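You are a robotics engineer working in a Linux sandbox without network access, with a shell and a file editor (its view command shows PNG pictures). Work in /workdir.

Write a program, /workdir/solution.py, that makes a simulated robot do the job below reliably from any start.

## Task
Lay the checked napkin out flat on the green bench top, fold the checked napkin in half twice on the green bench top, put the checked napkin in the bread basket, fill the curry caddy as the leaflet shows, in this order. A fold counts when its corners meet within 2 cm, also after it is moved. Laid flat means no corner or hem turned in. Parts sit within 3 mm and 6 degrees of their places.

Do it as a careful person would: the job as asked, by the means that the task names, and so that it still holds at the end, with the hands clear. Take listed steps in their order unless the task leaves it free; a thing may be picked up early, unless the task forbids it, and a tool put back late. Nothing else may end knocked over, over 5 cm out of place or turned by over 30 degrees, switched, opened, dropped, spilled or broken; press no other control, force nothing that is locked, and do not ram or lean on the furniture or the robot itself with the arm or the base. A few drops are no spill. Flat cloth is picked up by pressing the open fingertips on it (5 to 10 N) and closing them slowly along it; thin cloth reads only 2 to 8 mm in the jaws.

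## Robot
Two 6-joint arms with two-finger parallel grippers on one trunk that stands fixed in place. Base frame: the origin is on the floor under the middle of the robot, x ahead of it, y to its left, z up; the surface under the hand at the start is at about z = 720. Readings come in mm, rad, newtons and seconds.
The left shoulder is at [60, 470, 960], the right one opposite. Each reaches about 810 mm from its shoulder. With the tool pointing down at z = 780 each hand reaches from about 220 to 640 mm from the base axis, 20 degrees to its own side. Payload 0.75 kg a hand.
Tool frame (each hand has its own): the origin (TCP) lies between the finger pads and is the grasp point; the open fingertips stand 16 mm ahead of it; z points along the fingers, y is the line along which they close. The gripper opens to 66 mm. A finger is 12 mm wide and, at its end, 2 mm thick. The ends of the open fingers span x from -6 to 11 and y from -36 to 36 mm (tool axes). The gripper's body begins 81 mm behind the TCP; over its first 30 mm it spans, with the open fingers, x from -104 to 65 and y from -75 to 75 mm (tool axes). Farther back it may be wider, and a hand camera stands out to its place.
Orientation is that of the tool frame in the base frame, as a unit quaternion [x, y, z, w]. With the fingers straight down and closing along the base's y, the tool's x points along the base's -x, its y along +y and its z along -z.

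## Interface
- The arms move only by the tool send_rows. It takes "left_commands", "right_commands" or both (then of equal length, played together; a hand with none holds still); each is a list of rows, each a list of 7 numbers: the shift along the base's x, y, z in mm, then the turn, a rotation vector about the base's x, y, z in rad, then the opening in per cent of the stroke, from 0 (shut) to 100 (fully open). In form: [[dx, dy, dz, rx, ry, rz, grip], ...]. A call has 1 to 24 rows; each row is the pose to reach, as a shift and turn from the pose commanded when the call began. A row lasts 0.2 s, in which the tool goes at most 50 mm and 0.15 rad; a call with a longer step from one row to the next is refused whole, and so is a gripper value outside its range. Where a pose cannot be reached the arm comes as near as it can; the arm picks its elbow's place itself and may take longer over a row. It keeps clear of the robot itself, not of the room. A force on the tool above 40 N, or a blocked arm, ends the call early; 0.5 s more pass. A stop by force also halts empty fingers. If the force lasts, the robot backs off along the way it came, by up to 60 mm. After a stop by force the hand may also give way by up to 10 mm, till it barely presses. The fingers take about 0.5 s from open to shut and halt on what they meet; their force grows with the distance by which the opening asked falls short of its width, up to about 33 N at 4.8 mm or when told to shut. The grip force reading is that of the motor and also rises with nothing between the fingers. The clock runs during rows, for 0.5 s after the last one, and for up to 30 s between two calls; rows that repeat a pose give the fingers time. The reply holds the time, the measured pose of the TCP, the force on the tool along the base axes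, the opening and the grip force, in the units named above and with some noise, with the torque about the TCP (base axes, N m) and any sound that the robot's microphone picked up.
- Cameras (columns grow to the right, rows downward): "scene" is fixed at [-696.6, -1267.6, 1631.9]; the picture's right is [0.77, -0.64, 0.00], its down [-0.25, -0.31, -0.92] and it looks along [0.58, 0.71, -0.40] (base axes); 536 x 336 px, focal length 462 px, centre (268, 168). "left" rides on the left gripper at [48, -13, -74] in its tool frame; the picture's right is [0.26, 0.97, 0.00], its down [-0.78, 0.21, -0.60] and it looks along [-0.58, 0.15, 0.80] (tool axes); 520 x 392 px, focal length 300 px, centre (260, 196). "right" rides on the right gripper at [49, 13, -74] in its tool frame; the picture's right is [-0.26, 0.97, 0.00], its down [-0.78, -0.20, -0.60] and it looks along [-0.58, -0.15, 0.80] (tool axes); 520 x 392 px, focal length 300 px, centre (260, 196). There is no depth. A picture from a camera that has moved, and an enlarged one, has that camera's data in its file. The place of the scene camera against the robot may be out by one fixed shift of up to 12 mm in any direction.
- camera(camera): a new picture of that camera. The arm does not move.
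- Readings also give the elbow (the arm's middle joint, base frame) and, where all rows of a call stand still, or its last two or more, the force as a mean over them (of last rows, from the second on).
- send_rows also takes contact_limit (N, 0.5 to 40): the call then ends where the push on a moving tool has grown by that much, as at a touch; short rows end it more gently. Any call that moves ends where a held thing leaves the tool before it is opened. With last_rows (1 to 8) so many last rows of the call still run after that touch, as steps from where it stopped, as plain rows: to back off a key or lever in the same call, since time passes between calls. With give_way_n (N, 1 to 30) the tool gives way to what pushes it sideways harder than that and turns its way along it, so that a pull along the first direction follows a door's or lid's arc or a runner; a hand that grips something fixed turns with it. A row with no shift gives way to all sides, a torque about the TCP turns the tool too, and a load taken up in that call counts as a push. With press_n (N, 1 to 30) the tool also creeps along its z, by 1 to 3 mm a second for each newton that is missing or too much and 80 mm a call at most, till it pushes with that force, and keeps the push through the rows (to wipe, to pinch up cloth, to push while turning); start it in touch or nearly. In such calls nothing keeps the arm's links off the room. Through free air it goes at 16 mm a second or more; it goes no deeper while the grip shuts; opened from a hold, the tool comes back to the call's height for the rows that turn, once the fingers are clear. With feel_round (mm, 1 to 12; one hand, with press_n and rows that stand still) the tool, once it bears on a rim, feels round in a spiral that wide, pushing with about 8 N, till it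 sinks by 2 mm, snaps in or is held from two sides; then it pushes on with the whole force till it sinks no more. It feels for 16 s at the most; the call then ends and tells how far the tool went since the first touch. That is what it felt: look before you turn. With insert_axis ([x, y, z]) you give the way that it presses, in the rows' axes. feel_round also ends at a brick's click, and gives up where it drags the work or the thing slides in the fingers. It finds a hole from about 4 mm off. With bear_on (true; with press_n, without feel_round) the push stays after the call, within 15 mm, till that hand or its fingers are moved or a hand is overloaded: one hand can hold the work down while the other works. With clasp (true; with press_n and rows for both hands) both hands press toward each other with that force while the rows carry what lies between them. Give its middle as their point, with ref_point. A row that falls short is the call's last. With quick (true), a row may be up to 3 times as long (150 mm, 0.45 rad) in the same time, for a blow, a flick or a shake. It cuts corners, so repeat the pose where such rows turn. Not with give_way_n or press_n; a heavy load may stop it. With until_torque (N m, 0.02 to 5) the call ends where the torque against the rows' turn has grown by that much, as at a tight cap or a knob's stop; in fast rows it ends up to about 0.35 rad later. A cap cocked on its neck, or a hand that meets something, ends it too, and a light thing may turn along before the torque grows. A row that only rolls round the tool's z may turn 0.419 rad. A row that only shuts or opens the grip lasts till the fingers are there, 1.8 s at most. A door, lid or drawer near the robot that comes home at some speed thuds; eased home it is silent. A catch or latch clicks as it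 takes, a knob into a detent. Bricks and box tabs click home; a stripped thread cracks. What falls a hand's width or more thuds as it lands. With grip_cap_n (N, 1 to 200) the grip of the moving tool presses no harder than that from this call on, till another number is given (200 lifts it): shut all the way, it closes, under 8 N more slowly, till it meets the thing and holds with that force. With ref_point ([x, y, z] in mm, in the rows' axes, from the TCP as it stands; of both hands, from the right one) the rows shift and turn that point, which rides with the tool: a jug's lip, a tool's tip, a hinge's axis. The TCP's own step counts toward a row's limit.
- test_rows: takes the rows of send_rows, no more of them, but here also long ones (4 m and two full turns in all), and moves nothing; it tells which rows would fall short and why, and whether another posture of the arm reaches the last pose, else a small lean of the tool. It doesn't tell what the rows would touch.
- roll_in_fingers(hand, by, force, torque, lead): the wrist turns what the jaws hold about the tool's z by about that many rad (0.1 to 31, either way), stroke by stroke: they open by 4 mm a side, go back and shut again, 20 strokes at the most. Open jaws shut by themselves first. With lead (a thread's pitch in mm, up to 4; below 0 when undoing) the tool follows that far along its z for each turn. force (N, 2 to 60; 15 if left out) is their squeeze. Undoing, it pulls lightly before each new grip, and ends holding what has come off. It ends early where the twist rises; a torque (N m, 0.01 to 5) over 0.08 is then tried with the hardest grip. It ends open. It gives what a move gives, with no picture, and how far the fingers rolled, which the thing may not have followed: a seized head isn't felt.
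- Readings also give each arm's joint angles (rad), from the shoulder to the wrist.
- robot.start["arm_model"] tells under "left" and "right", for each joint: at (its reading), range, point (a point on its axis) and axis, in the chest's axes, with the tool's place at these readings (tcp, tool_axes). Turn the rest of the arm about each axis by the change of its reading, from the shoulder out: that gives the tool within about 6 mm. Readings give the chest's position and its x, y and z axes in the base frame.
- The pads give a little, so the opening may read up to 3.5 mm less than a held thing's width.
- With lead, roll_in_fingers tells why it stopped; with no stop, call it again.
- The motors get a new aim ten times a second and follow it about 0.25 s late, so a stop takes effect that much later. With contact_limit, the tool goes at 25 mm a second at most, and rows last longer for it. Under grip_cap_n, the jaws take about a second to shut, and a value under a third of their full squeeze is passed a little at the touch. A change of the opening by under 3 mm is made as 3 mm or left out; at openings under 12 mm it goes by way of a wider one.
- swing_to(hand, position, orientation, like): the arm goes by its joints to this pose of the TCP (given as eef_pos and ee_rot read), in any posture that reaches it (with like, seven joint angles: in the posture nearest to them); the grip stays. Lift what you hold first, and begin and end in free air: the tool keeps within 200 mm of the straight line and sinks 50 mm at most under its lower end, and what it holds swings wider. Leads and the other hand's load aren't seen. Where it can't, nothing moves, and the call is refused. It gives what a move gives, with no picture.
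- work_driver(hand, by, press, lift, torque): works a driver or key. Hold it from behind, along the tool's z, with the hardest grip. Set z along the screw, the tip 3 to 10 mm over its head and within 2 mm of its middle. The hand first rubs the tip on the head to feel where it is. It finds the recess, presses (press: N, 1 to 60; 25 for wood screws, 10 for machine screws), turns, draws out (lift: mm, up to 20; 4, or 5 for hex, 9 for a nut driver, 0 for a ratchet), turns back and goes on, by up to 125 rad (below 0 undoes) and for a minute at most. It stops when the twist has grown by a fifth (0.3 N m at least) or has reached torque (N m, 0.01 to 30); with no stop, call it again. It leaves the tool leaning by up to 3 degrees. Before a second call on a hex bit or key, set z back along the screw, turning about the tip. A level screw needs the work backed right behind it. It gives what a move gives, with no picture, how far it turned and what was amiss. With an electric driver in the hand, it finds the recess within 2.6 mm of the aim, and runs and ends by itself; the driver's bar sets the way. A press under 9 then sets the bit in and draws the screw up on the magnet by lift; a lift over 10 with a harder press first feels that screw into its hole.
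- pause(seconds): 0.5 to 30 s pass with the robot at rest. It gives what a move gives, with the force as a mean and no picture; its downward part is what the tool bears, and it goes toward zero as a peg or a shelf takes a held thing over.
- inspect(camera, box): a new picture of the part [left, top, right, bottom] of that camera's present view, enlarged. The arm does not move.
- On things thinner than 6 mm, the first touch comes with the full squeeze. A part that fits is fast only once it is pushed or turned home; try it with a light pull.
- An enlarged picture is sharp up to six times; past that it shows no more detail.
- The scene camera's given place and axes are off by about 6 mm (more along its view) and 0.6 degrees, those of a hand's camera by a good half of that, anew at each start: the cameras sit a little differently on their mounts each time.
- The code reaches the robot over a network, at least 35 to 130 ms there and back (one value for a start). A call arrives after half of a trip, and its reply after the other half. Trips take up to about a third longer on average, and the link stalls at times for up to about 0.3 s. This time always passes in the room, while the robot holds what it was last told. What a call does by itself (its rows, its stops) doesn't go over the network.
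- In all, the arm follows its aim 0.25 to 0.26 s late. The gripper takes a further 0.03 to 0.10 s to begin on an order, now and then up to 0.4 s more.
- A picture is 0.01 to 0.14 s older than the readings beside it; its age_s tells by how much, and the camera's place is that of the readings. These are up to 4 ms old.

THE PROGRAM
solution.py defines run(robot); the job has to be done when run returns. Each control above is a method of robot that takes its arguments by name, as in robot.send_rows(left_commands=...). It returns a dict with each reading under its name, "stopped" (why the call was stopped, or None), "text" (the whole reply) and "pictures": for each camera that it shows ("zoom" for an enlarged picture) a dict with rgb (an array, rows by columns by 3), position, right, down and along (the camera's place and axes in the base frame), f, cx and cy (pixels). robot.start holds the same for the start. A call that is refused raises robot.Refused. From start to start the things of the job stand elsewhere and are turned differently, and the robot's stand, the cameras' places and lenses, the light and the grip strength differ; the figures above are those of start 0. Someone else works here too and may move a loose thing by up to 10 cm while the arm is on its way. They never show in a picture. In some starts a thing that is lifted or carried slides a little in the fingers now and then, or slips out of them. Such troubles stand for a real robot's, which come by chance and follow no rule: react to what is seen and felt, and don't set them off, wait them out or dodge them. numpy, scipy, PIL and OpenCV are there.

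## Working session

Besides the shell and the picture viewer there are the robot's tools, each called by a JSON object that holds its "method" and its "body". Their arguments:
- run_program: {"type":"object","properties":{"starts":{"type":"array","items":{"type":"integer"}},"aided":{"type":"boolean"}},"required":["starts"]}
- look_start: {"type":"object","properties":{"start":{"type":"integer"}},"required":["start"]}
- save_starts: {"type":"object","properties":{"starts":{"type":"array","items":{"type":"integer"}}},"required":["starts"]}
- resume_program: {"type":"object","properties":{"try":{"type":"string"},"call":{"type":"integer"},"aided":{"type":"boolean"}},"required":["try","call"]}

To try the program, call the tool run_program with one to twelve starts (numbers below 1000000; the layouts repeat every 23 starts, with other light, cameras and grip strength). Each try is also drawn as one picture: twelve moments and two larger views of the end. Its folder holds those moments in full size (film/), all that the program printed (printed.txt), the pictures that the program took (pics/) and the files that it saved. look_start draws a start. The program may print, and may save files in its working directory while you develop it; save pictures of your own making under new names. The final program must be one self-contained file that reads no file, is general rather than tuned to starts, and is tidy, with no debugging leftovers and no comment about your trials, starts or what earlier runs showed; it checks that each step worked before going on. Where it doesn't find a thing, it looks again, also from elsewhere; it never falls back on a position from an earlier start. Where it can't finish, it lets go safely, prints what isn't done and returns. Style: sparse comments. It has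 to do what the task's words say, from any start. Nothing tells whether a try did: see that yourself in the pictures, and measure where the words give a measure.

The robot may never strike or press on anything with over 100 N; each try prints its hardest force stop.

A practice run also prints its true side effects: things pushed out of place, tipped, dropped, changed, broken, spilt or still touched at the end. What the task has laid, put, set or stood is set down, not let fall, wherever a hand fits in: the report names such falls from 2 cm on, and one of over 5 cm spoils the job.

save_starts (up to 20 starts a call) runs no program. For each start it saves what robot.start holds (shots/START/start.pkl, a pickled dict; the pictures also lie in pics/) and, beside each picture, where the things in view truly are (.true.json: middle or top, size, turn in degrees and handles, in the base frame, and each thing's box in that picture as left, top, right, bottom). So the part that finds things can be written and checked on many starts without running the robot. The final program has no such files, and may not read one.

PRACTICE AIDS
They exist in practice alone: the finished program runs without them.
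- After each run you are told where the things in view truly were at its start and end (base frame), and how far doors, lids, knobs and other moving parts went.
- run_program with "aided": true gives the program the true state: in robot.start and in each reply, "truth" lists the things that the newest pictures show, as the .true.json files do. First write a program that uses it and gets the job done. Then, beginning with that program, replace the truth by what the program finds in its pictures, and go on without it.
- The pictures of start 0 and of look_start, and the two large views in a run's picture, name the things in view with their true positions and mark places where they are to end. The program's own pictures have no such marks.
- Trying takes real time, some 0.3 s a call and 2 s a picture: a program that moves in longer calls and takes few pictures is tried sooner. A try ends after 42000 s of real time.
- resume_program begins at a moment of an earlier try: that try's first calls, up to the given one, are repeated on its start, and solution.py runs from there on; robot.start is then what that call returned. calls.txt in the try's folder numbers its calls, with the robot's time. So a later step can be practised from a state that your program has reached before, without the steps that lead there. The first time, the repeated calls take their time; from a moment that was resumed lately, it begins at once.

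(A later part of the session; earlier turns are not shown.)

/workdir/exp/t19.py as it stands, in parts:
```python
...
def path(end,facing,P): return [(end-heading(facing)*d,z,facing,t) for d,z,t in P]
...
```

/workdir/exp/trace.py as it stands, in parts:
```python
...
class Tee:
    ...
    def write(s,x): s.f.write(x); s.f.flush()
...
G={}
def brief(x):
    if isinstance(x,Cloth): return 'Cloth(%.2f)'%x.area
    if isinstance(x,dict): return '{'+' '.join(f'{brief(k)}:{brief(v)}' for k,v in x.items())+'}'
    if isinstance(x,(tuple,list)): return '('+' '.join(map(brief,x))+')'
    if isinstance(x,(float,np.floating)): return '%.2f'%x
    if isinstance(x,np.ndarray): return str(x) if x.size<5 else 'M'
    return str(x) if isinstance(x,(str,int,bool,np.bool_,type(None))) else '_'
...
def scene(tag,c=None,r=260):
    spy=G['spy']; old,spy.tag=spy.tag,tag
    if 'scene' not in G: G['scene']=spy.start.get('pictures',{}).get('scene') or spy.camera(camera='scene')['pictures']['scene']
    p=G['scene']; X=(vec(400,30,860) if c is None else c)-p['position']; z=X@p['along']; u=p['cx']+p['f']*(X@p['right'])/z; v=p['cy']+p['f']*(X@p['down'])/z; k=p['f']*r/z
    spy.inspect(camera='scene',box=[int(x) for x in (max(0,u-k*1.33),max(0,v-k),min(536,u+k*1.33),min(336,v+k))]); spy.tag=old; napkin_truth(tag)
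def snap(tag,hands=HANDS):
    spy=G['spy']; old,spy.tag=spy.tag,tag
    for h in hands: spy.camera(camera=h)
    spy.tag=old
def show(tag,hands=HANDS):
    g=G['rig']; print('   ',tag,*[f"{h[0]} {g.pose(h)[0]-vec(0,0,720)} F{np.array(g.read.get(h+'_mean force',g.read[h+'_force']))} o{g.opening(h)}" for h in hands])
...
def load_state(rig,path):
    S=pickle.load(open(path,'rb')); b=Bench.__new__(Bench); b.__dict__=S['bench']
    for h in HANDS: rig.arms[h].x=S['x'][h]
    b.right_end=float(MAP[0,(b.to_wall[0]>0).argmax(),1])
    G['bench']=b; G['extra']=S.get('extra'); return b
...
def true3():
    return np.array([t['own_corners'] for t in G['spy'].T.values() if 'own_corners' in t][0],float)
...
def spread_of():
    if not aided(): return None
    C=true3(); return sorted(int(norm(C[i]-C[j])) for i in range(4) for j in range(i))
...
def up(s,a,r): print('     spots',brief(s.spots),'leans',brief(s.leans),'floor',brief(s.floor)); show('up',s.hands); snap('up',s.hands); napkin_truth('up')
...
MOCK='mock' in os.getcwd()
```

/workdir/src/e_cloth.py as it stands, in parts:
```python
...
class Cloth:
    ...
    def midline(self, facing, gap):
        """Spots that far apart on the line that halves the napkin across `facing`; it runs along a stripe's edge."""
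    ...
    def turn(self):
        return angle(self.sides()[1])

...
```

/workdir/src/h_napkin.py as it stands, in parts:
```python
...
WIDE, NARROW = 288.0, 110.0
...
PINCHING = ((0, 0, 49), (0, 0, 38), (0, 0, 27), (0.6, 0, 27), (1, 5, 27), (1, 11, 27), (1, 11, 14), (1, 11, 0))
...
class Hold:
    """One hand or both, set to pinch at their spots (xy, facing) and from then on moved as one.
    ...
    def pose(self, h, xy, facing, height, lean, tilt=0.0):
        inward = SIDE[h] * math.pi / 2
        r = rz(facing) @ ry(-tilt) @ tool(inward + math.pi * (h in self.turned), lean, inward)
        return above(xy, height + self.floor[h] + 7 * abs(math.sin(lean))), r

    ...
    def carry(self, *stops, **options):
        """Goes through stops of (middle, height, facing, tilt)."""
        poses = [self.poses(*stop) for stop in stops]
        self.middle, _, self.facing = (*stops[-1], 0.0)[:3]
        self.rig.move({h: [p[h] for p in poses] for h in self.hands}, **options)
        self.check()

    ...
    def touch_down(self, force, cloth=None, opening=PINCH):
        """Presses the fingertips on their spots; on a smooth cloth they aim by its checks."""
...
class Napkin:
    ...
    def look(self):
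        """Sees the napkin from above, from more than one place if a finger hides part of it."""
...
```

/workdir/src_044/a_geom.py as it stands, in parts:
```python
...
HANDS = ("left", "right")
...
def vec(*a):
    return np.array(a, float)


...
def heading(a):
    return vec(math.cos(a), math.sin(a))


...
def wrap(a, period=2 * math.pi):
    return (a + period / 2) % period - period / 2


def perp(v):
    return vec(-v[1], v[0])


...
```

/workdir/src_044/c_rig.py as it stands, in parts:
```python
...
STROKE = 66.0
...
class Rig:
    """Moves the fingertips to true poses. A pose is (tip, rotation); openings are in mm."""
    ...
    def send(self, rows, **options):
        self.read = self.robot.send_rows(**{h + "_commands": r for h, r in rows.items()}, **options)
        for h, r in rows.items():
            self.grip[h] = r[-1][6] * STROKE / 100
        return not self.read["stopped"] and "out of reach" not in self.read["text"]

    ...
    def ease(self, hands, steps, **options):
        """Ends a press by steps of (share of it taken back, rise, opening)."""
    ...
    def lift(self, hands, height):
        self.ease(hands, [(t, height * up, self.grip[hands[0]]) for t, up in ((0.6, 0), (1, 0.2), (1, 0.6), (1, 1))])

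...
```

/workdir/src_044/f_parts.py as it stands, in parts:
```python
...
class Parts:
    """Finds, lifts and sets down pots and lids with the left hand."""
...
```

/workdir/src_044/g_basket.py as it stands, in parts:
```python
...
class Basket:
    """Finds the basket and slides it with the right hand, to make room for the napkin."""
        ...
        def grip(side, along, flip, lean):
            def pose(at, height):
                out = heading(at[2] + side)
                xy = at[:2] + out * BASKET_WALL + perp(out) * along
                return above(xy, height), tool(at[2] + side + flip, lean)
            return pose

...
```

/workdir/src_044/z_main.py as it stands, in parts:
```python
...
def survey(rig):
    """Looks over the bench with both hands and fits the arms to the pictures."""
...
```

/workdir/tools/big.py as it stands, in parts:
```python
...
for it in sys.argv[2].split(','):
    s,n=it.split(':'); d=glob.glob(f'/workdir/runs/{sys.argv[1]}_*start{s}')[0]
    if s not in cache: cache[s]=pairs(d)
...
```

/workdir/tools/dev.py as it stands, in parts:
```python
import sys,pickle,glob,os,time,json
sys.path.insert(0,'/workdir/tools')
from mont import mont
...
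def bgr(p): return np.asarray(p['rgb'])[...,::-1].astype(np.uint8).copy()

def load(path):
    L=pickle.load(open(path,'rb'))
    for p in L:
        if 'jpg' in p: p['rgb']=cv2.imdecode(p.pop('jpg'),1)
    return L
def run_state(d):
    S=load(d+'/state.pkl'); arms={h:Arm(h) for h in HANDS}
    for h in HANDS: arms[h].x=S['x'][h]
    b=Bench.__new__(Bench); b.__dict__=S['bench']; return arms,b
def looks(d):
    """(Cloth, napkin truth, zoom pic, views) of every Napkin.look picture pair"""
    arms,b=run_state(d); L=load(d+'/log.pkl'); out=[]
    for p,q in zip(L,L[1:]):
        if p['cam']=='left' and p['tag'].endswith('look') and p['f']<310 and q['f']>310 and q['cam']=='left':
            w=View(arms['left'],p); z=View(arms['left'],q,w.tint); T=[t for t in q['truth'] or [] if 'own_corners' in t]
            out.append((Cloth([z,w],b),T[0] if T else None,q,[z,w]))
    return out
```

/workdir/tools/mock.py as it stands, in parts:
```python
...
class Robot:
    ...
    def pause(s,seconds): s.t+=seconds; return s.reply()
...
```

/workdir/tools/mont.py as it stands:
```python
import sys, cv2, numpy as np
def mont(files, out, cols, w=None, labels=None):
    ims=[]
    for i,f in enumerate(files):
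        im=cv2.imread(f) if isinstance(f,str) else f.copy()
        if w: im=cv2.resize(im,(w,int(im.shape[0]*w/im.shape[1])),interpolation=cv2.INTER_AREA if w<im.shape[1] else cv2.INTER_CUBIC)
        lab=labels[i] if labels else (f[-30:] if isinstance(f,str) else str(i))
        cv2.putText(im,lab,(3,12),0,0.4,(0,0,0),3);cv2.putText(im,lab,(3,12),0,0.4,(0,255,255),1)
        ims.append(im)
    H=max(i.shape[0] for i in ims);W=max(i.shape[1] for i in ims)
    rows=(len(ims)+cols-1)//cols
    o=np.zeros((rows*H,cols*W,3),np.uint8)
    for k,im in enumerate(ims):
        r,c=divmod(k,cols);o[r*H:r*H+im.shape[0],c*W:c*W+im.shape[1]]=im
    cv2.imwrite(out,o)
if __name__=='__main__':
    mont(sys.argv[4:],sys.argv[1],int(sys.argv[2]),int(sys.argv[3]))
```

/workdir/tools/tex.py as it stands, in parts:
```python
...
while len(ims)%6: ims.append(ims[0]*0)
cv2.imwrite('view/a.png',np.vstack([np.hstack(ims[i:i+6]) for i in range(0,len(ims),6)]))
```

```bash
cd /workdir; for s in 0 1 4 5 6 12 13 15 21; do echo "== $s"; awk '/first_fold/{p=1} p&&/PAIRS toppled|NAP look|seen|^     spots.*leans|^    touch|^     M|^    shut|^MID|QUAD (hang |fling )|weave/{print} /QUAD fling |unfold|widest/{if(p&&/widest/)p=0} /QUAD fling /{p=0}' runs/045_start$s/log.txt | tail -n +3 | grep -vE "seen|weave" | sed 's/spots {left:/sp /; s/sides.*//' | cut -c1-175 | tail -n +3; done 2>&1 | head -90; grep -h "PAIRS toppled" runs/045_start*/log.txt | cut -c1-130 | head -30
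```

```text
== 0
NAP look #199 [[262, 171, 2], [258, 161, 4], [394, -142, 4], [399, -131, 2]] 0.51 top 15.0 
    touch l [443.3  68.6  -3.5] F[ 6.7 -3.7 13.1] o59.5 r [344.6  19.3   3.4] F[ 1.1  0.2 12.7] o60.1
     M [0.5, 0.11, -0.06] [0.37, 0.07, 0.08]
     sp ([446.4  71.3] -1.16) right:([346.1  26. ] -1.16)} leans {left:0.25 right:0.40} floor {left:-7.00 right:-1.34}
    shut l [441.2  70.3  -0.7] F[-0.5  0.6  0.9] o2.2 r [342.5  16.6   4. ] F[-0.1  0.2  0.4] o1.9
MID half moves(L,R) [[11.0, -35.0]] mv [ 11.  11. -42. -29.] dist [[-162.0, -155.0, 124.0, 129.0], [-154.0, -147.0, 132.0, 137.0]] jaws True good True
QUAD hang       len [  3  18   6 -27] lat [ 29 -20 -67  58] z [ 1 36 84  1] D 153 tilt -0.02 -0.02 #217
QUAD fling      len [ 39  27 -41 -25] lat [ 41 -13 -79  51] z [5 2 1 1] D 144 tilt -0.15 -0.37 #223
== 1
NAP look #485 [[392, -131, 1], [389, -127, 16], [257, 173, 2], [258, 173, 1]] 0.51 top 16.0 
    touch l [450.4  75.2  -0.4] F[ 4.7 -3.5 13.6] o59.4 r [344.2  35.1   5.8] F[ 3.9  6.2 10.4] o59.8
     M [0.36, 0.21, -0.04] [0.06, 0.03, -0.06]
     sp ([445.2  75. ] -1.16) right:([343.9  32.1] -1.16)} leans {left:0.30 right:0.35} floor {left:-4.49 right:1.38}
    shut l [449.1  78.5   3.4] F[ 6.5 -5.8 -0.3] o2.4 r [343.1  32.5  11.1] F[ 1.3  2.8 -1.7] o2.4
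MID half moves(L,R) [[18.0, -19.0]] mv [-19. -19.  18.  18.] dist [[-145.0, -145.0, 145.0, 151.0], [-144.0, -144.0, 146.0, 152.0]] jaws True good True
== 4
NAP look #413 [[254, 170, 9], [259, 165, 3], [391, -141, 1], [390, -132, 11]] 0.51 top 11.0 
    touch l [445.4  72.    0.5] F[ 3.8 -3.8 10.9] o59.8 r [345.6  29.7   5.6] F[ 1.1  5.  11. ] o59.8
     M [0.01, -0.05, 0.05] [0.26, 0.12, -0.06]
     sp ([446.   71.1] -1.17) right:([344.  30.] -1.17)} leans {left:0.25 right:0.40} floor {left:-3.20 right:0.86}
    shut l [442.2  73.    5.4] F[ 4.2 -4.  -0.5] o2.4 r [343.5  26.3  10.6] F[ 1.1  2.9 -0.8] o2.4
MID half moves(L,R) [[22.0, -19.0]] mv [ 21.  23. -20. -18.] dist [[-145.0, -137.0, 147.0, 153.0], [-139.0, -131.0, 153.0, 160.0]] jaws True good True
QUAD hang       len [ 12   4   0 -17] lat [-9 -2  4  7] z [53 52 38 49] D 33 tilt -0.01 -0.02 #430
QUAD fling      len [ 1 -2  6 -5] lat [-6 -3  8  1] z [13  5  1  1] D 18 tilt -0.15 -0.37 #436
== 5
NAP look #270 [[384, -131, 6], [381, -127, 1], [256, 178, 1], [252, 172, 9]] 0.51 top 12.0 
    touch l [443.7  67.9  -6.9] F[ 4.7 -1.2 13.8] o59.6 r [346.5  28.1   7. ] F[ 0.7  4.8 11.1] o59.9
     M [0.49, 0.11, -0.04] [0.33, 0.12, -0.02]
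     sp ([445.8  68.5] -1.18) right:([344.1  26.7] -1.18)} leans {left:0.25 right:0.40} floor {left:-7.00 right:2.30}
    shut l [441.7  67.1  -3.1] F[ 4.1 -3.3  0.1] o2.5 r [345.4  26.1  13.4] F[ 2.1  5.1 -0.2] o1.7
MID half moves(L,R) [[14.0, -10.0]] mv [-16.  -4.  12.  16.] dist [[-163.0, -154.0, 144.0, 151.0], [-161.0, -153.0, 145.0, 153.0]] jaws True good True
QUAD hang       len [  0 -12  -7  19] lat [-38  36  38 -36] z [38  1  1 34] D 84 tilt 0.00 -0.02 #287
QUAD fling      len [-26  -6  33  -2] lat [-44  46  31 -33] z [2 1 1 2] D 95 tilt -0.15 -0.37 #293
== 6
NAP look #190 [[251, 171, 1], [384, -128, 8], [386, -134, 1], [252, 175, 1]] 0.51 top 10.0 
    touch l [446.   68.7   1.4] F[ 1.4  0.9 12.1] o59.7 r [351.4  27.8   5.2] F[ 2.2  4.8 10.9] o59.8
     M [0.2, 0.08, -0.02] [-0.06, -0.13, 0.04]
     sp ([445.4  72.3] -1.17) right:([344.1  29.2] -1.17)} leans {left:0.25 right:0.40} floor {left:-2.30 right:0.45}
    shut l [443.5  70.4   6.9] F[ 1.3 -0.9 -0.6] o2.6 r [349.2  24.3  11.4] F[ 1.3  2.5 -1.4] o1.9
MID half moves(L,R) [[29.0, -24.0]] mv [ 42. -29. -19.  16.] dist [[-160.0, -132.0, 125.0, 141.0], [-155.0, -126.0, 130.0, 146.0]] jaws True good True
QUAD hang       len [  8 -19 -11  23] lat [-4 -6 -7 17] z [60 67 52 36] D 57 tilt 0.01 -0.03 #207
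QUAD fling      len [-10 -16   2  25] lat [-15  -6  -2  22] z [1 1 2 2] D 50 tilt -0.15 -0.37 #213
== 12
NAP look #144 [[392, -144, 1], [394, -136, 1], [260, 167, 1], [254, 161, 2]] 0.51 top 15.0 
    touch l [447.9  72.3   3. ] F[ 7.3 -5.7 13.1] o59.5 r [348.7  23.2   7.8] F[ 1.4  3.6 11.5] o59.9
     M [0.42, 0.17, -0.12] [0.44, 0.09, -0.08]
     sp ([446.5  74.8] -1.13) right:([346.9  28.1] -1.13)} leans {left:0.30 right:0.35} floor {left:-1.07 right:3.36}
    shut l [444.1  73.1   8.6] F[ 3.1 -2.2 -1.7] o10.4 r [347.4  19.6  11.8] F[ 1.2  2.9 -2.4] o2.5
MID half moves(L,R) [[22.0, -13.0]] mv [-13. -13.  23.  21.] dist [[-148.0, -146.0, 148.0, 154.0], [-140.0, -139.0, 155.0, 161.0]] jaws False good True
    touch l [448.9  73.8   4.1] F[ 1.6 -2.1  7.2] o10.4 r [349.8  28.3   9.8] F[ 0.2 -0.9  8.1] o2.5
     M [0.04, 0.05, -0.06] [0.06, -0.06, -0.04]
NAP look #164 [[381, -127, 2], [381, -119, 1], [266, 165, 1], [268, 164, 2]] 0.47 top 20.0 
    touch l [392.3 193.4   4.1] F[ 1.4 -0.3  9.1] o59.9 r [489.9 -51.9   8. ] F[ 4.1  3.9 10.2] o59.8
     M [0.0, -0.02, -0.1] [0.15, -0.32, -0.12]
     sp ([390.1 197.5] 0.37) right:([487.6 -50.4] 0.42)} leans {left:-0.00 right:0.35} floor {left:2.06 right:3.60}
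    touch l [501.5 178.9   4.2] F[ 0.3 -0.9  9.8] o10.5 r [ 502.9 -129.5    6. ] F[2.2 2.9 9. ] o11.1
     M [0.02, -0.19, -0.02] [0.03, -0.15, 0.02]
== 13
NAP look #266 [[251, 166, 1], [384, -137, 1], [388, -141, 1], [327, 149, 1]] 0.51 top 13.0 
    touch l [447.8  70.9   0.4] F[ 4.2 -4.  12.7] o59.6 r [348.   28.2   6.2] F[ 3.1  4.  11.3] o60.0
     M [0.27, 0.12, -0.04] [0.26, 0.02, 0.07]
     sp ([444.3  72.3] -1.16) right:([343.7  27.8] -1.16)} leans {left:0.30 right:0.35} floor {left:-3.67 right:1.81}
    shut l [446.8  73.    5.9] F[ 7.2 -6.1 -2.5] o3.6 r [347.3  24.1  14.3] F[-0.1  0.  -1.3] o2.8
MID half moves(L,R) [[38.0, -16.0]] mv [ 43. -17. -15.  33.] dist [[-125.0, -90.0, 145.0, 152.0], [-121.0, -85.0, 149.0, 157.0]] jaws True good False
    touch l [443.3  71.8   1.8] F[-0.4 -0.5  8.4] o3.6 r [344.2  30.2  11. ] F[2.5 5.3 9.4] o2.8
     M [-0.07, -0.07, -0.02] [0.05, -0.01, 0.0]
NAP look #286 [[227, 149, -4], [397, -124, 2], [402, -130, 1], [306, 140, 1]] 0.5 top 14.0 
    touch l [344.9 199.6   1.2] F[ 1.2 -0.4  7.9] o59.6 r [499.8 -39.7   4.6] F[ 6.7  5.  11.3] o59.8
     M [-0.06, 0.05, -0.01] [0.03, 0.24, -0.01]
     sp ([338.7 202.8] 0.56) right:([497.1 -33.9] 0.15)} leans {left:-0.00 right:0.35} floor {left:-0.77 right:0.19}
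    touch l [507.5 177.5   2. ] F[-0.8 -2.7  8. ] o9.5 r [ 505.6 -125.1    5.3] F[1.9 4.9 9. ] o2.2
     M [-0.04, -0.16, -0.02] [0.17, -0.1, -0.03]
== 15
NAP look #163 [[394, -138, 4], [254, 163, 1], [252, 169, 3], [385, -133, 3]] 0.51 top 15.0 
    touch l [445.   68.8  -0.6] F[ 7.  -3.8 13.7] o59.8 r [345.7  32.1   7.3] F[ 1.5  5.5 12. ] o59.8
     M [0.41, 0.21, -0.05] [-0.17, -0.13, 0.07]
     sp ([445.7  73.6] -1.15) right:([344.4  30.7] -1.15)} leans {left:0.30 right:0.35} floor {left:-4.69 right:2.91}
    shut l [443.7  68.4   5.2] F[ 6.1 -5.2 -0.2] o2.7 r [345.4  28.7  12.6] F[ 0.4  0.2 -1.2] o3.6
MID half moves(L,R) [[34.0, -28.0]] mv [-22.  31.  36. -33.] dist [[-130.0, -128.0, 131.0, 150.0], [-131.0, -130.0, 129.0, 148.0]] jaws True good False
    touch l [444.5  72.2  -0.5] F[ 5.3 -5.8  9. ] o2.7 r [344.7  31.7   7.6] F[1.9 4.1 9. ] o3.4
     M [-0.03, 0.1, 0.04] [0.13, 0.02, -0.01]
NAP look #183 [[393, -130, 5], [236, 141, 1], [234, 143, 3], [380, -118, 1]] 0.5 top 17.0 
    touch l [432.9  75.7  -0.1] F[ 3.2 -1.6 12.1] o59.8 r [343.7  27.4   6.7] F[ 3.9  6.3 10.3] o59.6
     M [0.33, 0.24, -0.02] [-0.17, -0.18, 0.05]
     sp ([432.1  79.9] -1.04) right:([337.6  23.6] -1.04)} leans {left:0.35 right:0.30} floor {left:-4.51 right:2.67}
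    shut l [430.7  77.2   5.2] F[ 1.6 -1.1  0. ] o5.0 r [343.4  22.2  15. ] F[ 0.7  0.9 -1.4] o2.5
MID half moves(L,R) [[33.0, -8.0]] mv [-9. 33. 34. -7.] dist [[-126.0, -124.0, 132.0, 148.0], [-123.0, -122.0, 135.0, 150.0]] jaws True good False
    touch l [431.   79.6  -0.3] F[-0.9 -1.   6.7] o5.2 r [338.4  28.3  12.7] F[1.9 2.1 9.4] o2.5
     M [-0.04, 0.04, 0.02] [0.19, 0.02, 0.04]
PAIRS toppled [365 119   2] d[-8 -7  2] 11 | [ 354 -219    3] d[10  8 -1] 13 | D [10, 12, 323, 330, 331, 338]
PAIRS toppled [285 141   4] d[ 59 -29  -3] 66 | [265  89   2] d[ 19 -95  -1] 97 | D [55, 65, 82, 96, 132, 147]
PAIRS toppled [ 353 -149    1] d[-1  4 15] 16 | [353 182   1] d[1 2 0] 2 | D [2, 15, 327, 329, 331, 333]
PAIRS toppled [ 346 -150    1] d[6 5 0] 8 | [364 188   1] d[-9 -3  1] 10 | D [7, 9, 330, 333, 335, 338]
PAIRS toppled [346 184   1] d[ 61 -47   0] 77 | [ 342 -144    1] d[ 2 -6  0] 6 | D [6, 77, 288, 293, 328, 334]
PAIRS toppled [ 355 -152    5] d[-8  7 -2] 11 | [348 179   1] d[0 5 2] 5 | D [5, 10, 324, 329, 331, 336]
PAIRS toppled [ 344 -143    1] d[-3  2  0] 4 | [350 187   1] d[-1  4  1] 4 | D [3, 4, 328, 330, 332, 334]
PAIRS toppled [356 212   1] d[ -7 -12   2] 14 | [ 345 -123    8] d[ 0  2 -7] 7 | D [7, 14, 321, 323, 333, 335]
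PAIRS toppled [ 351 -148    1] d[6 7 0] 9 | [368 192   1] d[-13  -7   0] 15 | D [9, 14, 326, 333, 333, 340]
PAIRS toppled [273  62   1] d[ 0 14  0] 14 | [240  67   1] d[ 11 -15   0] 19 | D [14, 18, 24, 32, 33, 34]
PAIRS toppled [349 188  10] d[ 2 -6 -7] 9 | [ 352 -151    1] d[ 2  9 11] 14 | D [9, 14, 324, 330, 333, 339]
PAIRS toppled [ 355 -142    6] d[-1  5 -5] 7 | [358 193   1] d[-6 -3  8] 10 | D [7, 10, 327, 330, 332, 335]
PAIRS toppled [270  33   2] d[-15  23   0] 27 | [304 118   1] d[-40  10   0] 41 | D [27, 41, 72, 79, 91, 95]
PAIRS toppled [345 188   1] d[4 2 0] 4 | [ 349 -140    8] d[ 0 -6 -7] 9 | D [4, 9, 328, 330, 334, 336]
PAIRS toppled [248  23   1] d[11  4  0] 12 | [246  40   3] d[-6 34 -1] 35 | D [11, 17, 18, 34, 50, 51]
PAIRS toppled [ 338 -148    6] d[ 8 -2 -1] 8 | [343 182   1] d[-1  4  1] 4 | D [4, 8, 330, 332, 334, 336]
```

```bash
cd /workdir; cat > tools/shut.py <<'E'
import sys; sys.path.insert(0,'/workdir/tools')
from dev import *
ims=[]
for s in sys.argv[2].split(','):
    d=glob.glob(f'runs/{sys.argv[1]}_*start{s}')[0]; L=load(d+'/log.pkl'); ex=load.__globals__['pickle'].load(open(d+'/state.pkl','rb'))['extra'] or []
    for e in ex:
        if len(e['m'])==1:
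            for p in L:
                if p['tag']=='shut' and abs(p['n']-e['n'])<3:
                    im=cv2.resize(bgr(p),(340,256),interpolation=cv2.INTER_AREA); cv2.putText(im,f"{s} #{p['n']} {p['cam']}",(3,14),0,.5,(0,255,255),1); ims.append(im)
while len(ims)%4: ims.append(ims[0]*0)
cv2.imwrite('view/a.png',np.vstack([np.hstack(ims[i:i+4]) for i in range(0,len(ims),4)]))
E
python3 tools/shut.py 045 0,1,4,5,6,12,13,15,21
```

```text
(no output)
```

View /workdir/view/a.png

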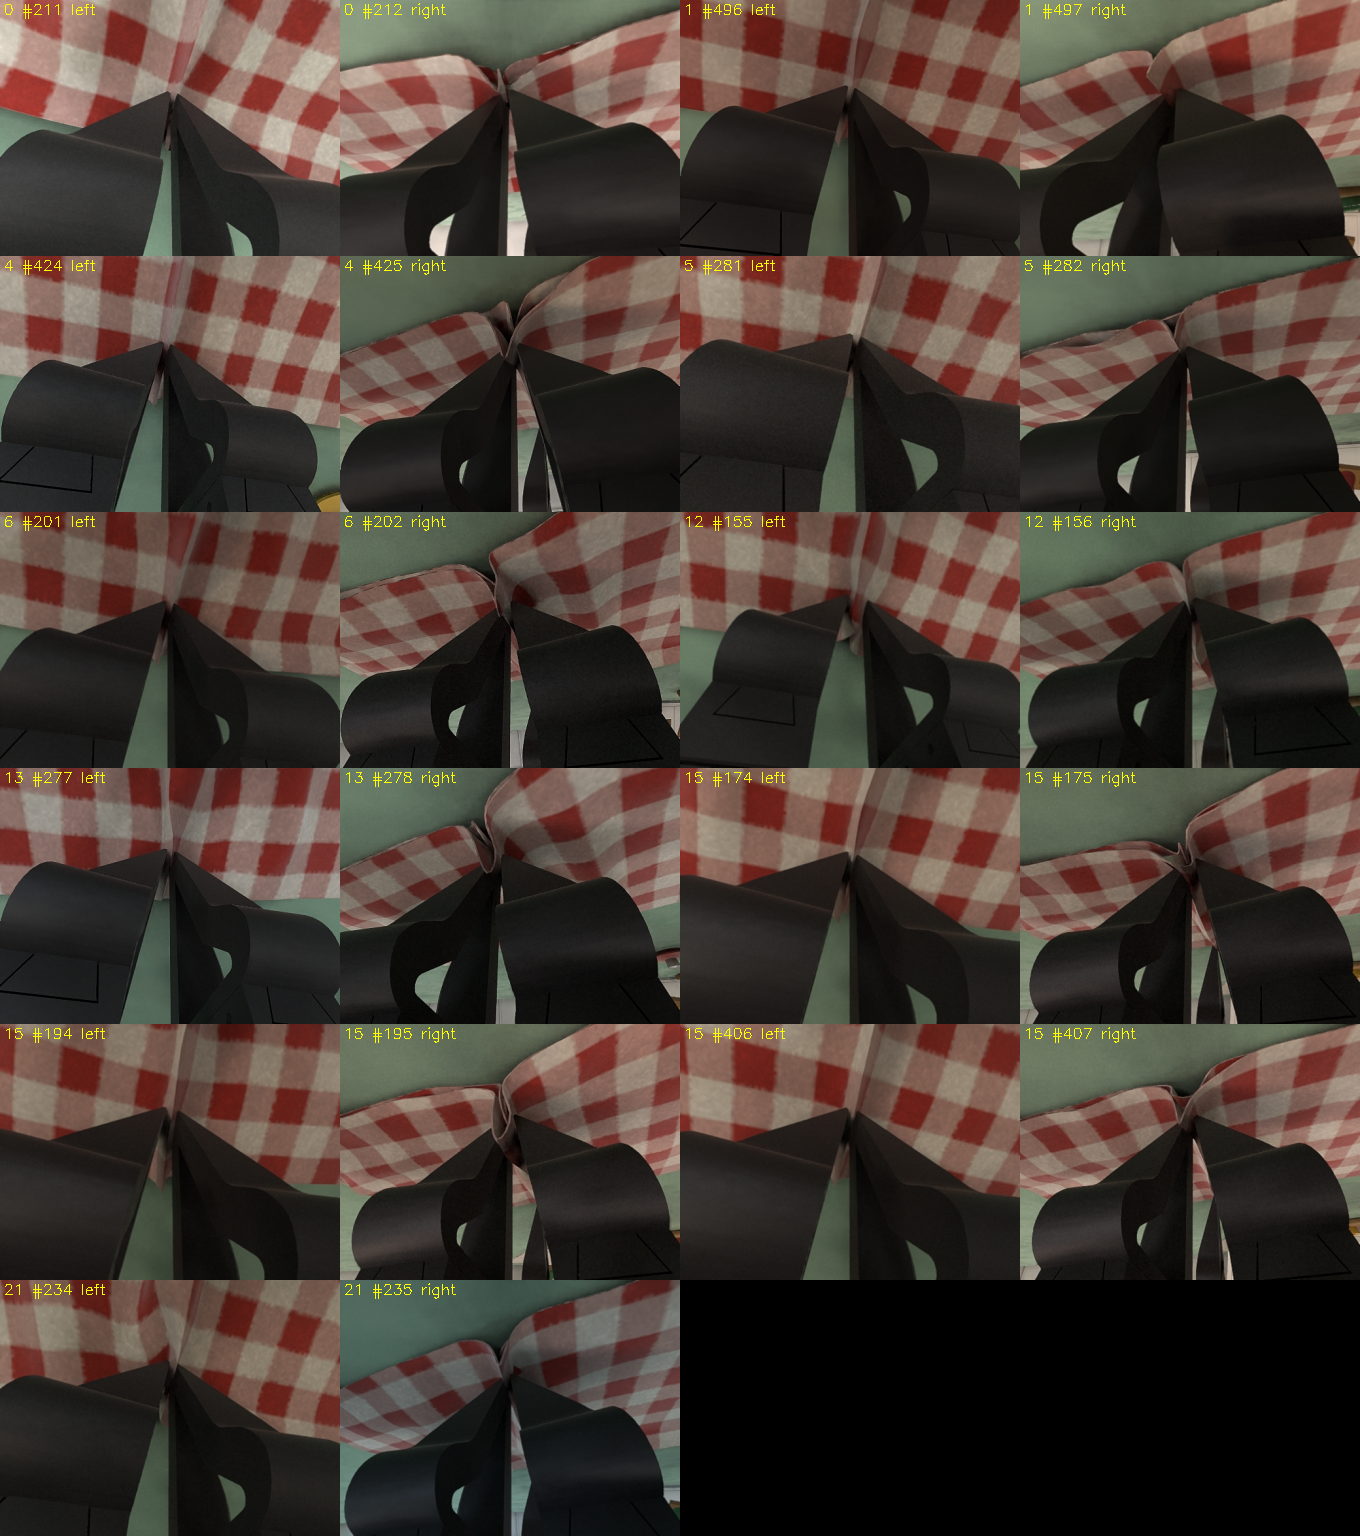

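```bash
cd /workdir; cat > tools/f2.py <<'E'
import sys,re,glob,numpy as np
for r in sys.argv[1:]:
  for d in sorted(glob.glob(f'/workdir/runs/{r}_*start*')):
    L=open(d+'/log.txt').read().split('\n')
    for i,l in enumerate(L):
        m=re.match(r'\s+spots \{left:\(\[(.*?)\] (-?[\d.]+)\).*leans \{left:(-?[\d.]+) right:(-?[\d.]+)',l)
        if m and -1.4<float(m[2])<-.9 and float(m[3])>.15 and 'M [' in L[i-1]:
            f=float(m[2]); ax=np.array([-np.sin(f),np.cos(f)]); M=[np.array(eval(x))[:2]@ax for x in re.findall(r'\[.*?\]',L[i-1])]
            nxt=L[i+1:i+16]; J=[re.findall(r' o([\d.]+)',x) for x in nxt if re.match(r'\s+(up|shut|landed) ',x)]
            res=[x[:95] for x in nxt if x.startswith(('MID','QUAD fling ','PAIRS toppled'))]
            print(d.split('/')[-1],'M',np.round(M,2),'jaws',J,*[re.sub(r'.*(mv \[.*?\]).*',r'\1',x) if x[0]=='M' else '' for x in res],[x.split(' D ')[-1][:28] for x in nxt if x.startswith(('QUAD fling ','PAIRS toppled'))][:1])
E
python3 tools/f2.py 041 042 044 045; python3 tools/sh.py 045 '15,4,6,5' 'hang' 6 250 >/dev/null 2>&1; cat tools/sh.py | head -20; grep -h -B3 -A1 "! call" runs/045_start{0,5,21}/log.txt | grep -i -B2 "force" | cut -c1-220 | head -20
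```

```text
041_start8 M [0.23 0.14] jaws [['2.4', '2.2'], ['2.7', '2.1']]  ['[2, 5, 7, 21, 21, 24]']
042_start8 M [0.27 0.14] jaws [['2.5', '2.1'], ['2.8', '2.1']]  ['[2, 7, 9, 24, 25, 28]']
044_start1 M [0.24 0.17] jaws [['2.6', '2.4'], ['2.6', '2.4']]  ['[5, 29, 35, 38, 49, 54]']
044_start1 M [0.29 0.09] jaws [['2.6', '3.3'], ['3.1', '3.1']]  ['[3, 13, 14, 16, 21, 21]']
044_start21 M [0.47 0.42] jaws [['2.6', '4.6'], ['2.6', '2.6']]  ['[9, 12, 15, 16, 23, 23]']
044_start3 M [0.26 0.06] jaws [['1.5', '1.5'], ['1.5', '1.5']] []
044_start6 M [ 0.23 -0.15] jaws [['2.4', '2.9'], ['2.4', '3.1']]  ['[15, 17, 19, 46, 52, 61]']
044_start7 M [0.18 0.2 ] jaws [['2.2', '2.9'], ['2.4', '3.0']]  ['[10, 13, 22, 34, 44, 55]']
044_start9 M [ 0.42 -0.22] jaws [['1.9', '4.6'], ['1.9', '4.5']] []
044_start9 M [ 0.4  -0.02] jaws [['1.8', '2.4'], ['1.8', '2.4']]  ['[11, 15, 22, 24, 28, 34]']
045_start1 M [0.41 0.07] jaws [['2.4', '2.4'], ['2.4', '2.4']] mv [-19. -19.  18.  18.] []
045_start12 M [0.45 0.44] jaws [['10.4', '2.5'], ['10.4', '2.5'], ['10.6', '11.1']] mv [-13. -13.  23.  21.] []
045_start13 M [0.3  0.25] jaws [['3.6', '2.8'], ['3.6', '2.8'], ['9.4', '2.3']] mv [ 43. -17. -15.  33.] []
045_start15 M [ 0.46 -0.21] jaws [['2.7', '3.6'], ['2.7', '3.6']] mv [-22.  31.  36. -33.] []
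045_start15 M [ 0.41 -0.24] jaws [['5.0', '2.5'], ['5.0', '2.5'], ['3.2', '2.5']] mv [-9. 33. 34. -7.] []
045_start15 M [0.43 0.08] jaws [['2.5', '2.5'], ['2.5', '2.5'], ['2.7', '2.5'], ['2.9', '2.7']] mv [-17.  17.  18. -18.]  ['12 tilt -0.15 -0.38 #418']
045_start18 M [0.36 0.28] jaws [['3.8', '2.2']] []
045_start21 M [0.29 0.17] jaws [['2.0', '1.7'], ['2.0', '1.7'], ['2.0', '1.7']] mv [-15. -12.  19.  24.]   ['34 tilt -0.15 -0.38 #246']
045_start4 M [-0.01  0.29] jaws [['2.4', '2.4'], ['2.4', '2.4'], ['2.8', '2.4'], ['3.1', '2.4']] mv [ 21.  23. -20. -18.]  ['18 tilt -0.15 -0.37 #436']
045_start5 M [0.49 0.35] jaws [['2.5', '1.7'], ['2.5', '1.7'], ['2.5', '1.7']] mv [-16.  -4.  12.  16.]   ['95 tilt -0.15 -0.37 #293']
045_start6 M [ 0.22 -0.11] jaws [['2.6', '1.9'], ['2.6', '1.9'], ['2.7', '1.9']] mv [ 42. -29. -19.  16.]   ['50 tilt -0.15 -0.37 #213']
# sh.py run 'starts' 'regex on "cam tag"' cols w
import sys,re; sys.path.insert(0,'/workdir/tools')
from dev import *
ims=[];lab=[]
for s in sys.argv[2].split(','):
    d=glob.glob(f'/workdir/runs/{sys.argv[1]}_*start{s}')+glob.glob(f'/workdir/runs/{sys.argv[1]}_*start{s}_*')
    for p in load(d[0]+'/log.pkl'):
        name=f"{p['cam']} {p['tag']}"
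        if re.search(sys.argv[3],name):
            ims.append(cv2.resize(bgr(p),(520,392)) if p['cam']!='scene' else bgr(p)); lab.append(f"{s} {name} #{p['n']}")
print(len(ims)); mont(ims,'/workdir/view/a.png',int(sys.argv[4]),int(sys.argv[5]),lab)
    up l [317.9  14.8   5.9] F[ 1.7 -2.2 -0.5] o2.2 r [411.1 -95.    8.3] F[ 2.6  1.9 -0.8] o1.9
NAP up #105 [[316, -122, 4], [254, -175, 1], [439, -104, 1], [245, 79, 1]] 0.37 top 51.0 sides [81, 198, 266, 213] diag 124 254
   ! call 109 t=140.4 unfold.stretch ["stopped in row 6 (right hand): the force on the tool changed by as much as was asked; the commanded pose now lies on the row's line, as far along as the tool got"]
--
    up l [269.9 -83.8   0.6] F[ 0.2 -0.9 -2.2] o1.9 r [ 547.8 -102.8    4.9] F[ 1.9  1.7 -0.6] o1.9
NAP up #131 [[279, 114, 1], [256, -120, 1], [576, -141, 1], [445, 19, 1]] 0.71 top 32.0 sides [235, 320, 206, 191] diag 391 234
   ! call 135 t=176.9 unfold.stretch ["stopped in row 5 (left hand): the force on the tool changed by as much as was asked; the commanded pose now lies on the row's line, as far along as the tool got"]
--
    up l [353.5 -76.7   7.9] F[ 1.6 -2.6 -1.8] o3.4 r [ 516.3 -133.7    6.5] F[ 1.8  1.6 -1.4] o2.8
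NAP up #360 [[537, -45, 1], [509, -75, 1], [251, -63, 1], [510, -104, 1]] 0.25 top 44.0 sides [41, 258, 262, 64] diag 286 29
   ! call 364 t=510.8 unfold.stretch ["stopped in row 6 (left hand): the force on the tool changed by as much as was asked; the commanded pose now lies on the row's line, as far along as the tool got"]
--
    up l [270.2  99.7   5. ] F[ 0.5 -1.  -2.4] o2.5 r [415.2 -51.1   4.7] F[ 4.4  4.5 -0.1] o1.9
NAP up #385 [[297, -142, 1], [447, -56, 2], [224, 133, 1], [272, -108, 1]] 0.44 top 36.0 sides [172, 292, 245, 42] diag 284 182
   ! call 389 t=548.2 unfold.stretch ["stopped in row 6 (left hand): the force on the tool changed by as much as was asked; the commanded pose now lies on the row's line, as far along as the tool got"]
--
    up l [525.1 113.9  -0.9] F[ 5.7 -4.2 -2.5] o9.0 r [287.6  55.4   4.3] F[ 2.   4.7 -2.1] o3.4
NAP up #438 [[285, -129, 2], [548, -117, 10], [542, 109, 13], [268, 12, 3]] 0.62 top 33.0 sides [263, 226, 290, 142] diag 350 308
   ! call 442 t=627.4 unfold.stretch ["stopped in row 4 (right hand): the force on the tool changed by as much as was asked; the commanded pose now lies on the row's line, as far along as the tool got"]
--
```

```bash
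cd /workdir; grep -nE "^ look|^ second_fold|^ first_fold" runs/045_start15/log.txt | sed -n 4,9p; sed -n 160,166p runs/045_start15/calls.txt | cut -c1-120
cat > exp/lib2.py <<'E'
def tilts(s): return ' '.join('%.2f'%math.asin(G['rig'].pose(h)[1][:2,2]@heading(s.facing)) for h in s.hands)
def quad(tag,s,pic='right'):
    snap(tag,[pic]); C=true3(); a=heading(s.facing); L=np.c_[-C[:,:2]@a,C[:,:2]@perp(a),C[:,2]-720]; L[:,:2]-=L[:,:2].mean(0)
    print('QUAD %-10s'%tag,'len',L[:,0].round().astype(int),'lat',L[:,1].round().astype(int),'z',L[:,2].round().astype(int),'D',spread_of()[-1],'tilt',tilts(s),'#%d'%G['spy'].n)
def mid(hold,C0):
    snap('shut',hold.hands); show('shut',hold.hands); a=heading(hold.facing); print('MID mv',((true3()[:,:2]-C0)@a).round())
def variant():
    p='/workdir/exp/queue.txt'; L=open(p).read().strip().split('\n')
    if not MOCK: open(p,'w').write('\n'.join(L[1:]+L[:1]))
    print('VARIANT',L[0]); return eval('dict(%s)'%L[0])
def resumed(rig,path,steps):
    if MOCK: G['bench']=bench=survey(rig)
    else: bench=load_state(rig,path)
    parts=Parts(rig,bench); nap=Napkin(rig,bench,parts,Basket(rig,bench)); nap.steps_done=steps; nap.laid_toward=1
    return nap
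E
cat > exp/r20.py <<'E'
def turn_by(rig,hold,d,rows=1):
    rig.send({h:[[0,0,0,*(math.radians(d[h])*vec(*perp(heading(hold.spots[h][1])),0)),rig.grip[h]*100/STROKE]]*rows for h in hold.hands})
def moments(rig,hold): return {h:float(np.array(rig.read[h+'_moment'][:2])@perp(heading(hold.spots[h][1]))) for h in hold.hands}
def state(rig,hold,tag):
    M=moments(rig,hold); print('  LV',tag,*['%s M %.2f F %.1f ang %.2f z %.1f |'%(h[0],M[h],rig.read[h+'_force'][2],math.degrees(math.asin(rig.pose(h)[1][2,1]*np.sign(rig.pose(h)[1][:2,1]@heading(hold.spots[h][1])))),rig.pose(h)[0][2]-720) for h in hold.hands]); return M
_press=Rig.press
def body(rig):
    V=variant(); nap=resumed(rig,'/workdir/runs/045_start15/state.pkl',2); cloth=nap.look(); C0=true3()[:,:2]
    across=wrap(cloth.turn()+math.pi/2,math.pi); hold=Hold(rig,cloth.midline(across-math.pi/2,NARROW),['left'])
    Rig.press=lambda s,hands,f:(state(rig,hold,'free'),_press(s,hands,f))
    hold.touch_down(V['F'],cloth); state(rig,hold,'touch')
    if V.get('sweep'):
        turn_by(rig,hold,{h:-2 for h in HANDS}); state(rig,hold,-2); T=np.arange(-1.6,2.01,.4); up=[]
        for t in T: turn_by(rig,hold,{h:.4 for h in HANDS}); up.append(state(rig,hold,'%.1f'%t))
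        for t in T[::-1]: turn_by(rig,hold,{h:-.4 for h in HANDS}); state(rig,hold,'%.1f'%(t-.4))
        d={}
        for h in HANDS:
            m=np.array([u[h] for u in up]); d[h]=2+np.interp(0,np.maximum.accumulate(-(m-(m[1]+m[-1])/2)),T)
        turn_by(rig,hold,d); state(rig,hold,'set '+brief(d))
    r=V['rise']; rig.ease(hold.hands,[(t,z*r/11,o) for t,z,o in PINCHING],grip_cap_n=200); mid(hold,C0); rig.lift(HANDS,25)
    start,facing=hold.middle,hold.facing
    hold.carry((start,110,facing),(start,180,facing),step=24); G['spy'].pause(seconds=1); quad('hang',hold); scene('hang')
E
cat exp/lib2.py exp/r20.py > exp/t20.py; echo "F=14,sweep=1,rise=8" > exp/queue.txt; ./build.sh t20 && HALF=1 timeout 200 python3 tools/mock.py 8 2>&1 | tail -n 3; tail -n 8 /tmp/mock_start8/log.txt | cut -c1-150; grep -n "tint\|def __init__" src/b_view.py | head
```

```text
60: look #106-110 t=163 () -> Cloth(0.99)
66: look #116-122 t=179 () -> Cloth(1.00)
87: first_fold #122-147 t=208 (Cloth(1.00)) -> None
88: look #147-151 t=212 () -> Cloth(0.52)
97: second_fold #151-158 t=225 (Cloth(0.52)) -> None
98: look #158-163 t=230 () -> Cloth(0.51)
160 228.6 s send_rows
161 229.9 s send_rows
162 230.0 s camera
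163 230.3 s inspect
164 232.6 s send_rows
165 233.8 s send_rows
166 233.9 s camera
2017 solution.py
mock time 39.29999999999999
  LV -1.6 l M 0.00 F 0.0 ang -0.37 z 11.2 | r M 0.00 F 0.0 ang 3.66 z 2.1 |
  LV -2.0 l M 0.00 F 0.0 ang 0.04 z 11.2 | r M 0.00 F 0.0 ang 4.05 z 2.1 |
  LV set {left:4.00 right:4.00} l M 0.00 F 0.0 ang -4.03 z 11.4 | r M 0.00 F 0.0 ang 0.20 z 2.3 |
    shut l [426.7  66.3  42.5] F[0 0 0] o2.0 r [335.8  16.3  34.9] F[0 0 0] o2.0
MID mv [0. 0. 0. 0.]
QUAD hang       len [  63  -55 -102   95] lat [-83 -94  48 129] z [1 5 1 1] D 268 tilt -0.01 -0.00 #59
NAP hang #60 [[354, 78, 1], [396, -33, 5], [544, -14, 1], [531, 199, 1]] 0.28 top 64.0 sides [118, 149, 213, 214] diag 211 268
END t=39 real 10
18:    def __init__(self, h):
49:    def __init__(self, arm, pic, tint=None):
59:        if tint is not None:
60:            green &= np.hypot(a - tint[0], b - tint[1]) < 0.09
61:        if green.sum() > 3000 or tint is None:
62:            tint = [float(np.median(v[green])) if green.any() else v0
64:        self.tint = tint
65:        self.a, self.b = a - tint[0], b - tint[1]
66:        self.light = self.rgb[..., 1] / tint[2]
67:        dark = (self.rgb.max(2) < 0.6 * tint[2]) & (abs(self.a - 0.17) < 0.13) & (self.b > 0.02)
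```

{"method": "resume_program", "body": {"try": "045_start15", "call": 163, "aided": true}}

```text
start 15: the program ran to its end; ended at 268 s after 41 calls; force stops 0; side effects: roti napkin is still touched; picture: runs/046_start15/film.png
truly, at the start (base frame, mm): checked napkin middle [417.0, 25.0, 741.0], its own corners [[340.0, 77.0, 728.0], [377.0, -19.0, 721.0], [483.0, -56.0, 721.0], [509.0, 160.0, 721.0]], 30% lying open; green bench top top [590.0, 63.0, 720.0], turned -90.0 degrees; roti basket top [391.0, -292.0, 724.0], turned -92.0 degrees; curry caddy middle [578.0, 435.0, 732.0], turned 117.0 degrees; yellow dhal pot middle [316.0, 308.0, 741.0], turned -170.0 degrees; yellow pot lid middle [408.0, 411.0, 732.0], turned 48.0 degrees; red curry pot middle [395.0, 321.0, 741.0], turned -175.0 degrees; red pot lid middle [295.0, 389.0, 732.0], turned -112.0 degrees; green chutney pot middle [429.0, 516.0, 741.0], turned -70.0 degrees; green pot lid middle [315.0, 481.0, 732.0], turned 115.0 degrees; bread basket middle [391.0, -292.0, 737.0], turned -92.0 degrees
truly, at the end (base frame, mm): checked napkin middle [388.0, 51.0, 832.0], its own corners [[318.0, 30.0, 750.0], [316.0, 31.0, 757.0], [308.0, 38.0, 757.0], [319.0, 17.0, 765.0]], 6% lying open; green bench top top [590.0, 63.0, 720.0], turned -90.0 degrees; roti basket top [393.0, -311.0, 724.0], turned -91.0 degrees; curry caddy middle [578.0, 435.0, 732.0], turned 117.0 degrees; yellow dhal pot middle [316.0, 308.0, 741.0], turned -170.0 degrees; yellow pot lid middle [408.0, 411.0, 732.0], turned 48.0 degrees; red curry pot middle [395.0, 321.0, 741.0], turned -175.0 degrees; red pot lid middle [295.0, 389.0, 732.0], turned -112.0 degrees; green chutney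 pot middle [429.0, 516.0, 741.0], turned -70.0 degrees; green pot lid middle [315.0, 481.0, 732.0], turned 115.0 degrees; bread basket middle [393.0, -311.0, 737.0], turned -91.0 degrees
truly, parts that move: desk fan speed dial turns from 0 (shut) to 120 (open) degrees: 0 at the start, 0 to 0 on the way, 0 at the end
```

```bash
cd /workdir; d=$(ls -dt runs/*/ | head -1); echo $d; grep -vE "weave|seen|^     M " $d/log.txt | cut -c1-170
```

```text
runs/046_start15/
VARIANT F=14,sweep=1,rise=8
 look #0-3 t=232 () -> Cloth(0.51)
NAP look #3 [[394, -138, 4], [254, 163, 1], [252, 169, 3], [385, -133, 3]] 0.51 top 15.0 sides [331, 6, 329, 10] diag 338 323
  LV free l M 0.08 F 0.8 ang 0.24 z 7.3 | r M -0.04 F 2.0 ang -0.28 z 7.8 |
    touch l [445.6  68.5  -0.7] F[ 2.9 -1.4 13.3] o59.8 r [347.   28.1   7. ] F[ 0.7  1.9 12.8] o60.1
  LV touch l M 0.24 F 13.3 ang -0.03 z -0.7 | r M 0.20 F 12.8 ang 0.29 z 7.0 |
  LV -2 l M 0.52 F 14.2 ang 1.39 z -0.2 | r M 0.50 F 11.7 ang 1.64 z 7.7 |
  LV -1.6 l M 0.46 F 15.3 ang 1.39 z -0.2 | r M 0.38 F 13.0 ang 1.62 z 7.7 |
  LV -1.2 l M 0.33 F 14.6 ang 0.89 z -0.4 | r M 0.42 F 13.4 ang 1.34 z 7.5 |
  LV -0.8 l M 0.31 F 13.5 ang 0.89 z -0.4 | r M 0.43 F 14.2 ang 1.06 z 7.2 |
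  LV -0.4 l M 0.29 F 13.2 ang 0.54 z -0.7 | r M 0.39 F 14.4 ang 0.79 z 7.0 |
  LV -0.0 l M 0.20 F 13.0 ang 0.01 z -0.8 | r M 0.30 F 14.4 ang 0.44 z 7.0 |
  LV 0.4 l M 0.11 F 13.7 ang -0.19 z -0.9 | r M -0.16 F 15.9 ang 0.09 z 7.0 |
  LV 0.8 l M -0.42 F 12.8 ang -0.56 z -0.9 | r M -0.41 F 14.9 ang -0.15 z 7.0 |
  LV 1.2 l M -0.53 F 13.9 ang -0.99 z -0.6 | r M -0.54 F 15.4 ang -0.33 z 7.1 |
  LV 1.6 l M -0.50 F 14.5 ang -1.34 z -0.3 | r M -0.50 F 15.0 ang -0.54 z 7.2 |
  LV 2.0 l M -0.51 F 14.9 ang -1.73 z -0.2 | r M -0.54 F 15.9 ang -1.21 z 7.6 |
  LV 1.6 l M -0.40 F 13.5 ang -1.82 z -0.1 | r M -0.38 F 15.6 ang -1.08 z 7.4 |
  LV 1.2 l M -0.37 F 14.9 ang -1.49 z -0.3 | r M -0.24 F 13.5 ang -0.87 z 7.4 |
  LV 0.8 l M -0.32 F 14.9 ang -1.16 z -0.4 | r M -0.29 F 13.7 ang -0.68 z 7.3 |
  LV 0.4 l M -0.37 F 13.3 ang -0.82 z -0.5 | r M -0.26 F 14.1 ang -0.19 z 7.1 |
  LV -0.0 l M -0.26 F 14.9 ang -0.49 z -0.6 | r M -0.06 F 13.8 ang 0.13 z 7.0 |
  LV -0.4 l M 0.50 F 14.7 ang 0.18 z -0.8 | r M 0.33 F 12.6 ang 0.35 z 7.0 |
  LV -0.8 l M 0.54 F 13.4 ang 0.29 z -0.8 | r M 0.46 F 13.1 ang 0.77 z 7.1 |
  LV -1.2 l M 0.56 F 14.9 ang 0.27 z -0.7 | r M 0.47 F 11.5 ang 1.06 z 7.3 |
  LV -1.6 l M 0.54 F 13.7 ang 0.92 z -0.4 | r M 0.47 F 12.0 ang 1.08 z 7.4 |
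  LV -2.0 l M 0.54 F 14.7 ang 1.28 z -0.2 | r M 0.52 F 13.4 ang 1.47 z 7.5 |
  LV set {left:2.55 right:2.31} l M -0.23 F 12.6 ang -0.45 z -1.0 | r M 0.10 F 13.2 ang 0.31 z 6.9 |
    shut l [441.2  70.2   0.1] F[ 1.3 -0.6 -0.1] o2.5 r [344.8  25.8  11.3] F[ 1.9  4.2 -1.9] o2.5
MID mv [-28.  20.  21. -35.]
QUAD hang       len [ -1   2  11 -11] lat [ 3  1 -3 -1] z [30 37 37 44] D 23 tilt 0.05 0.01 #39
NAP hang #41 [[318, 30, 30], [316, 31, 37], [308, 38, 37], [319, 16, 45]] 0.06 top 199.0 sides [7, 10, 25, 20] diag 14 17
END t=268 real 392
```

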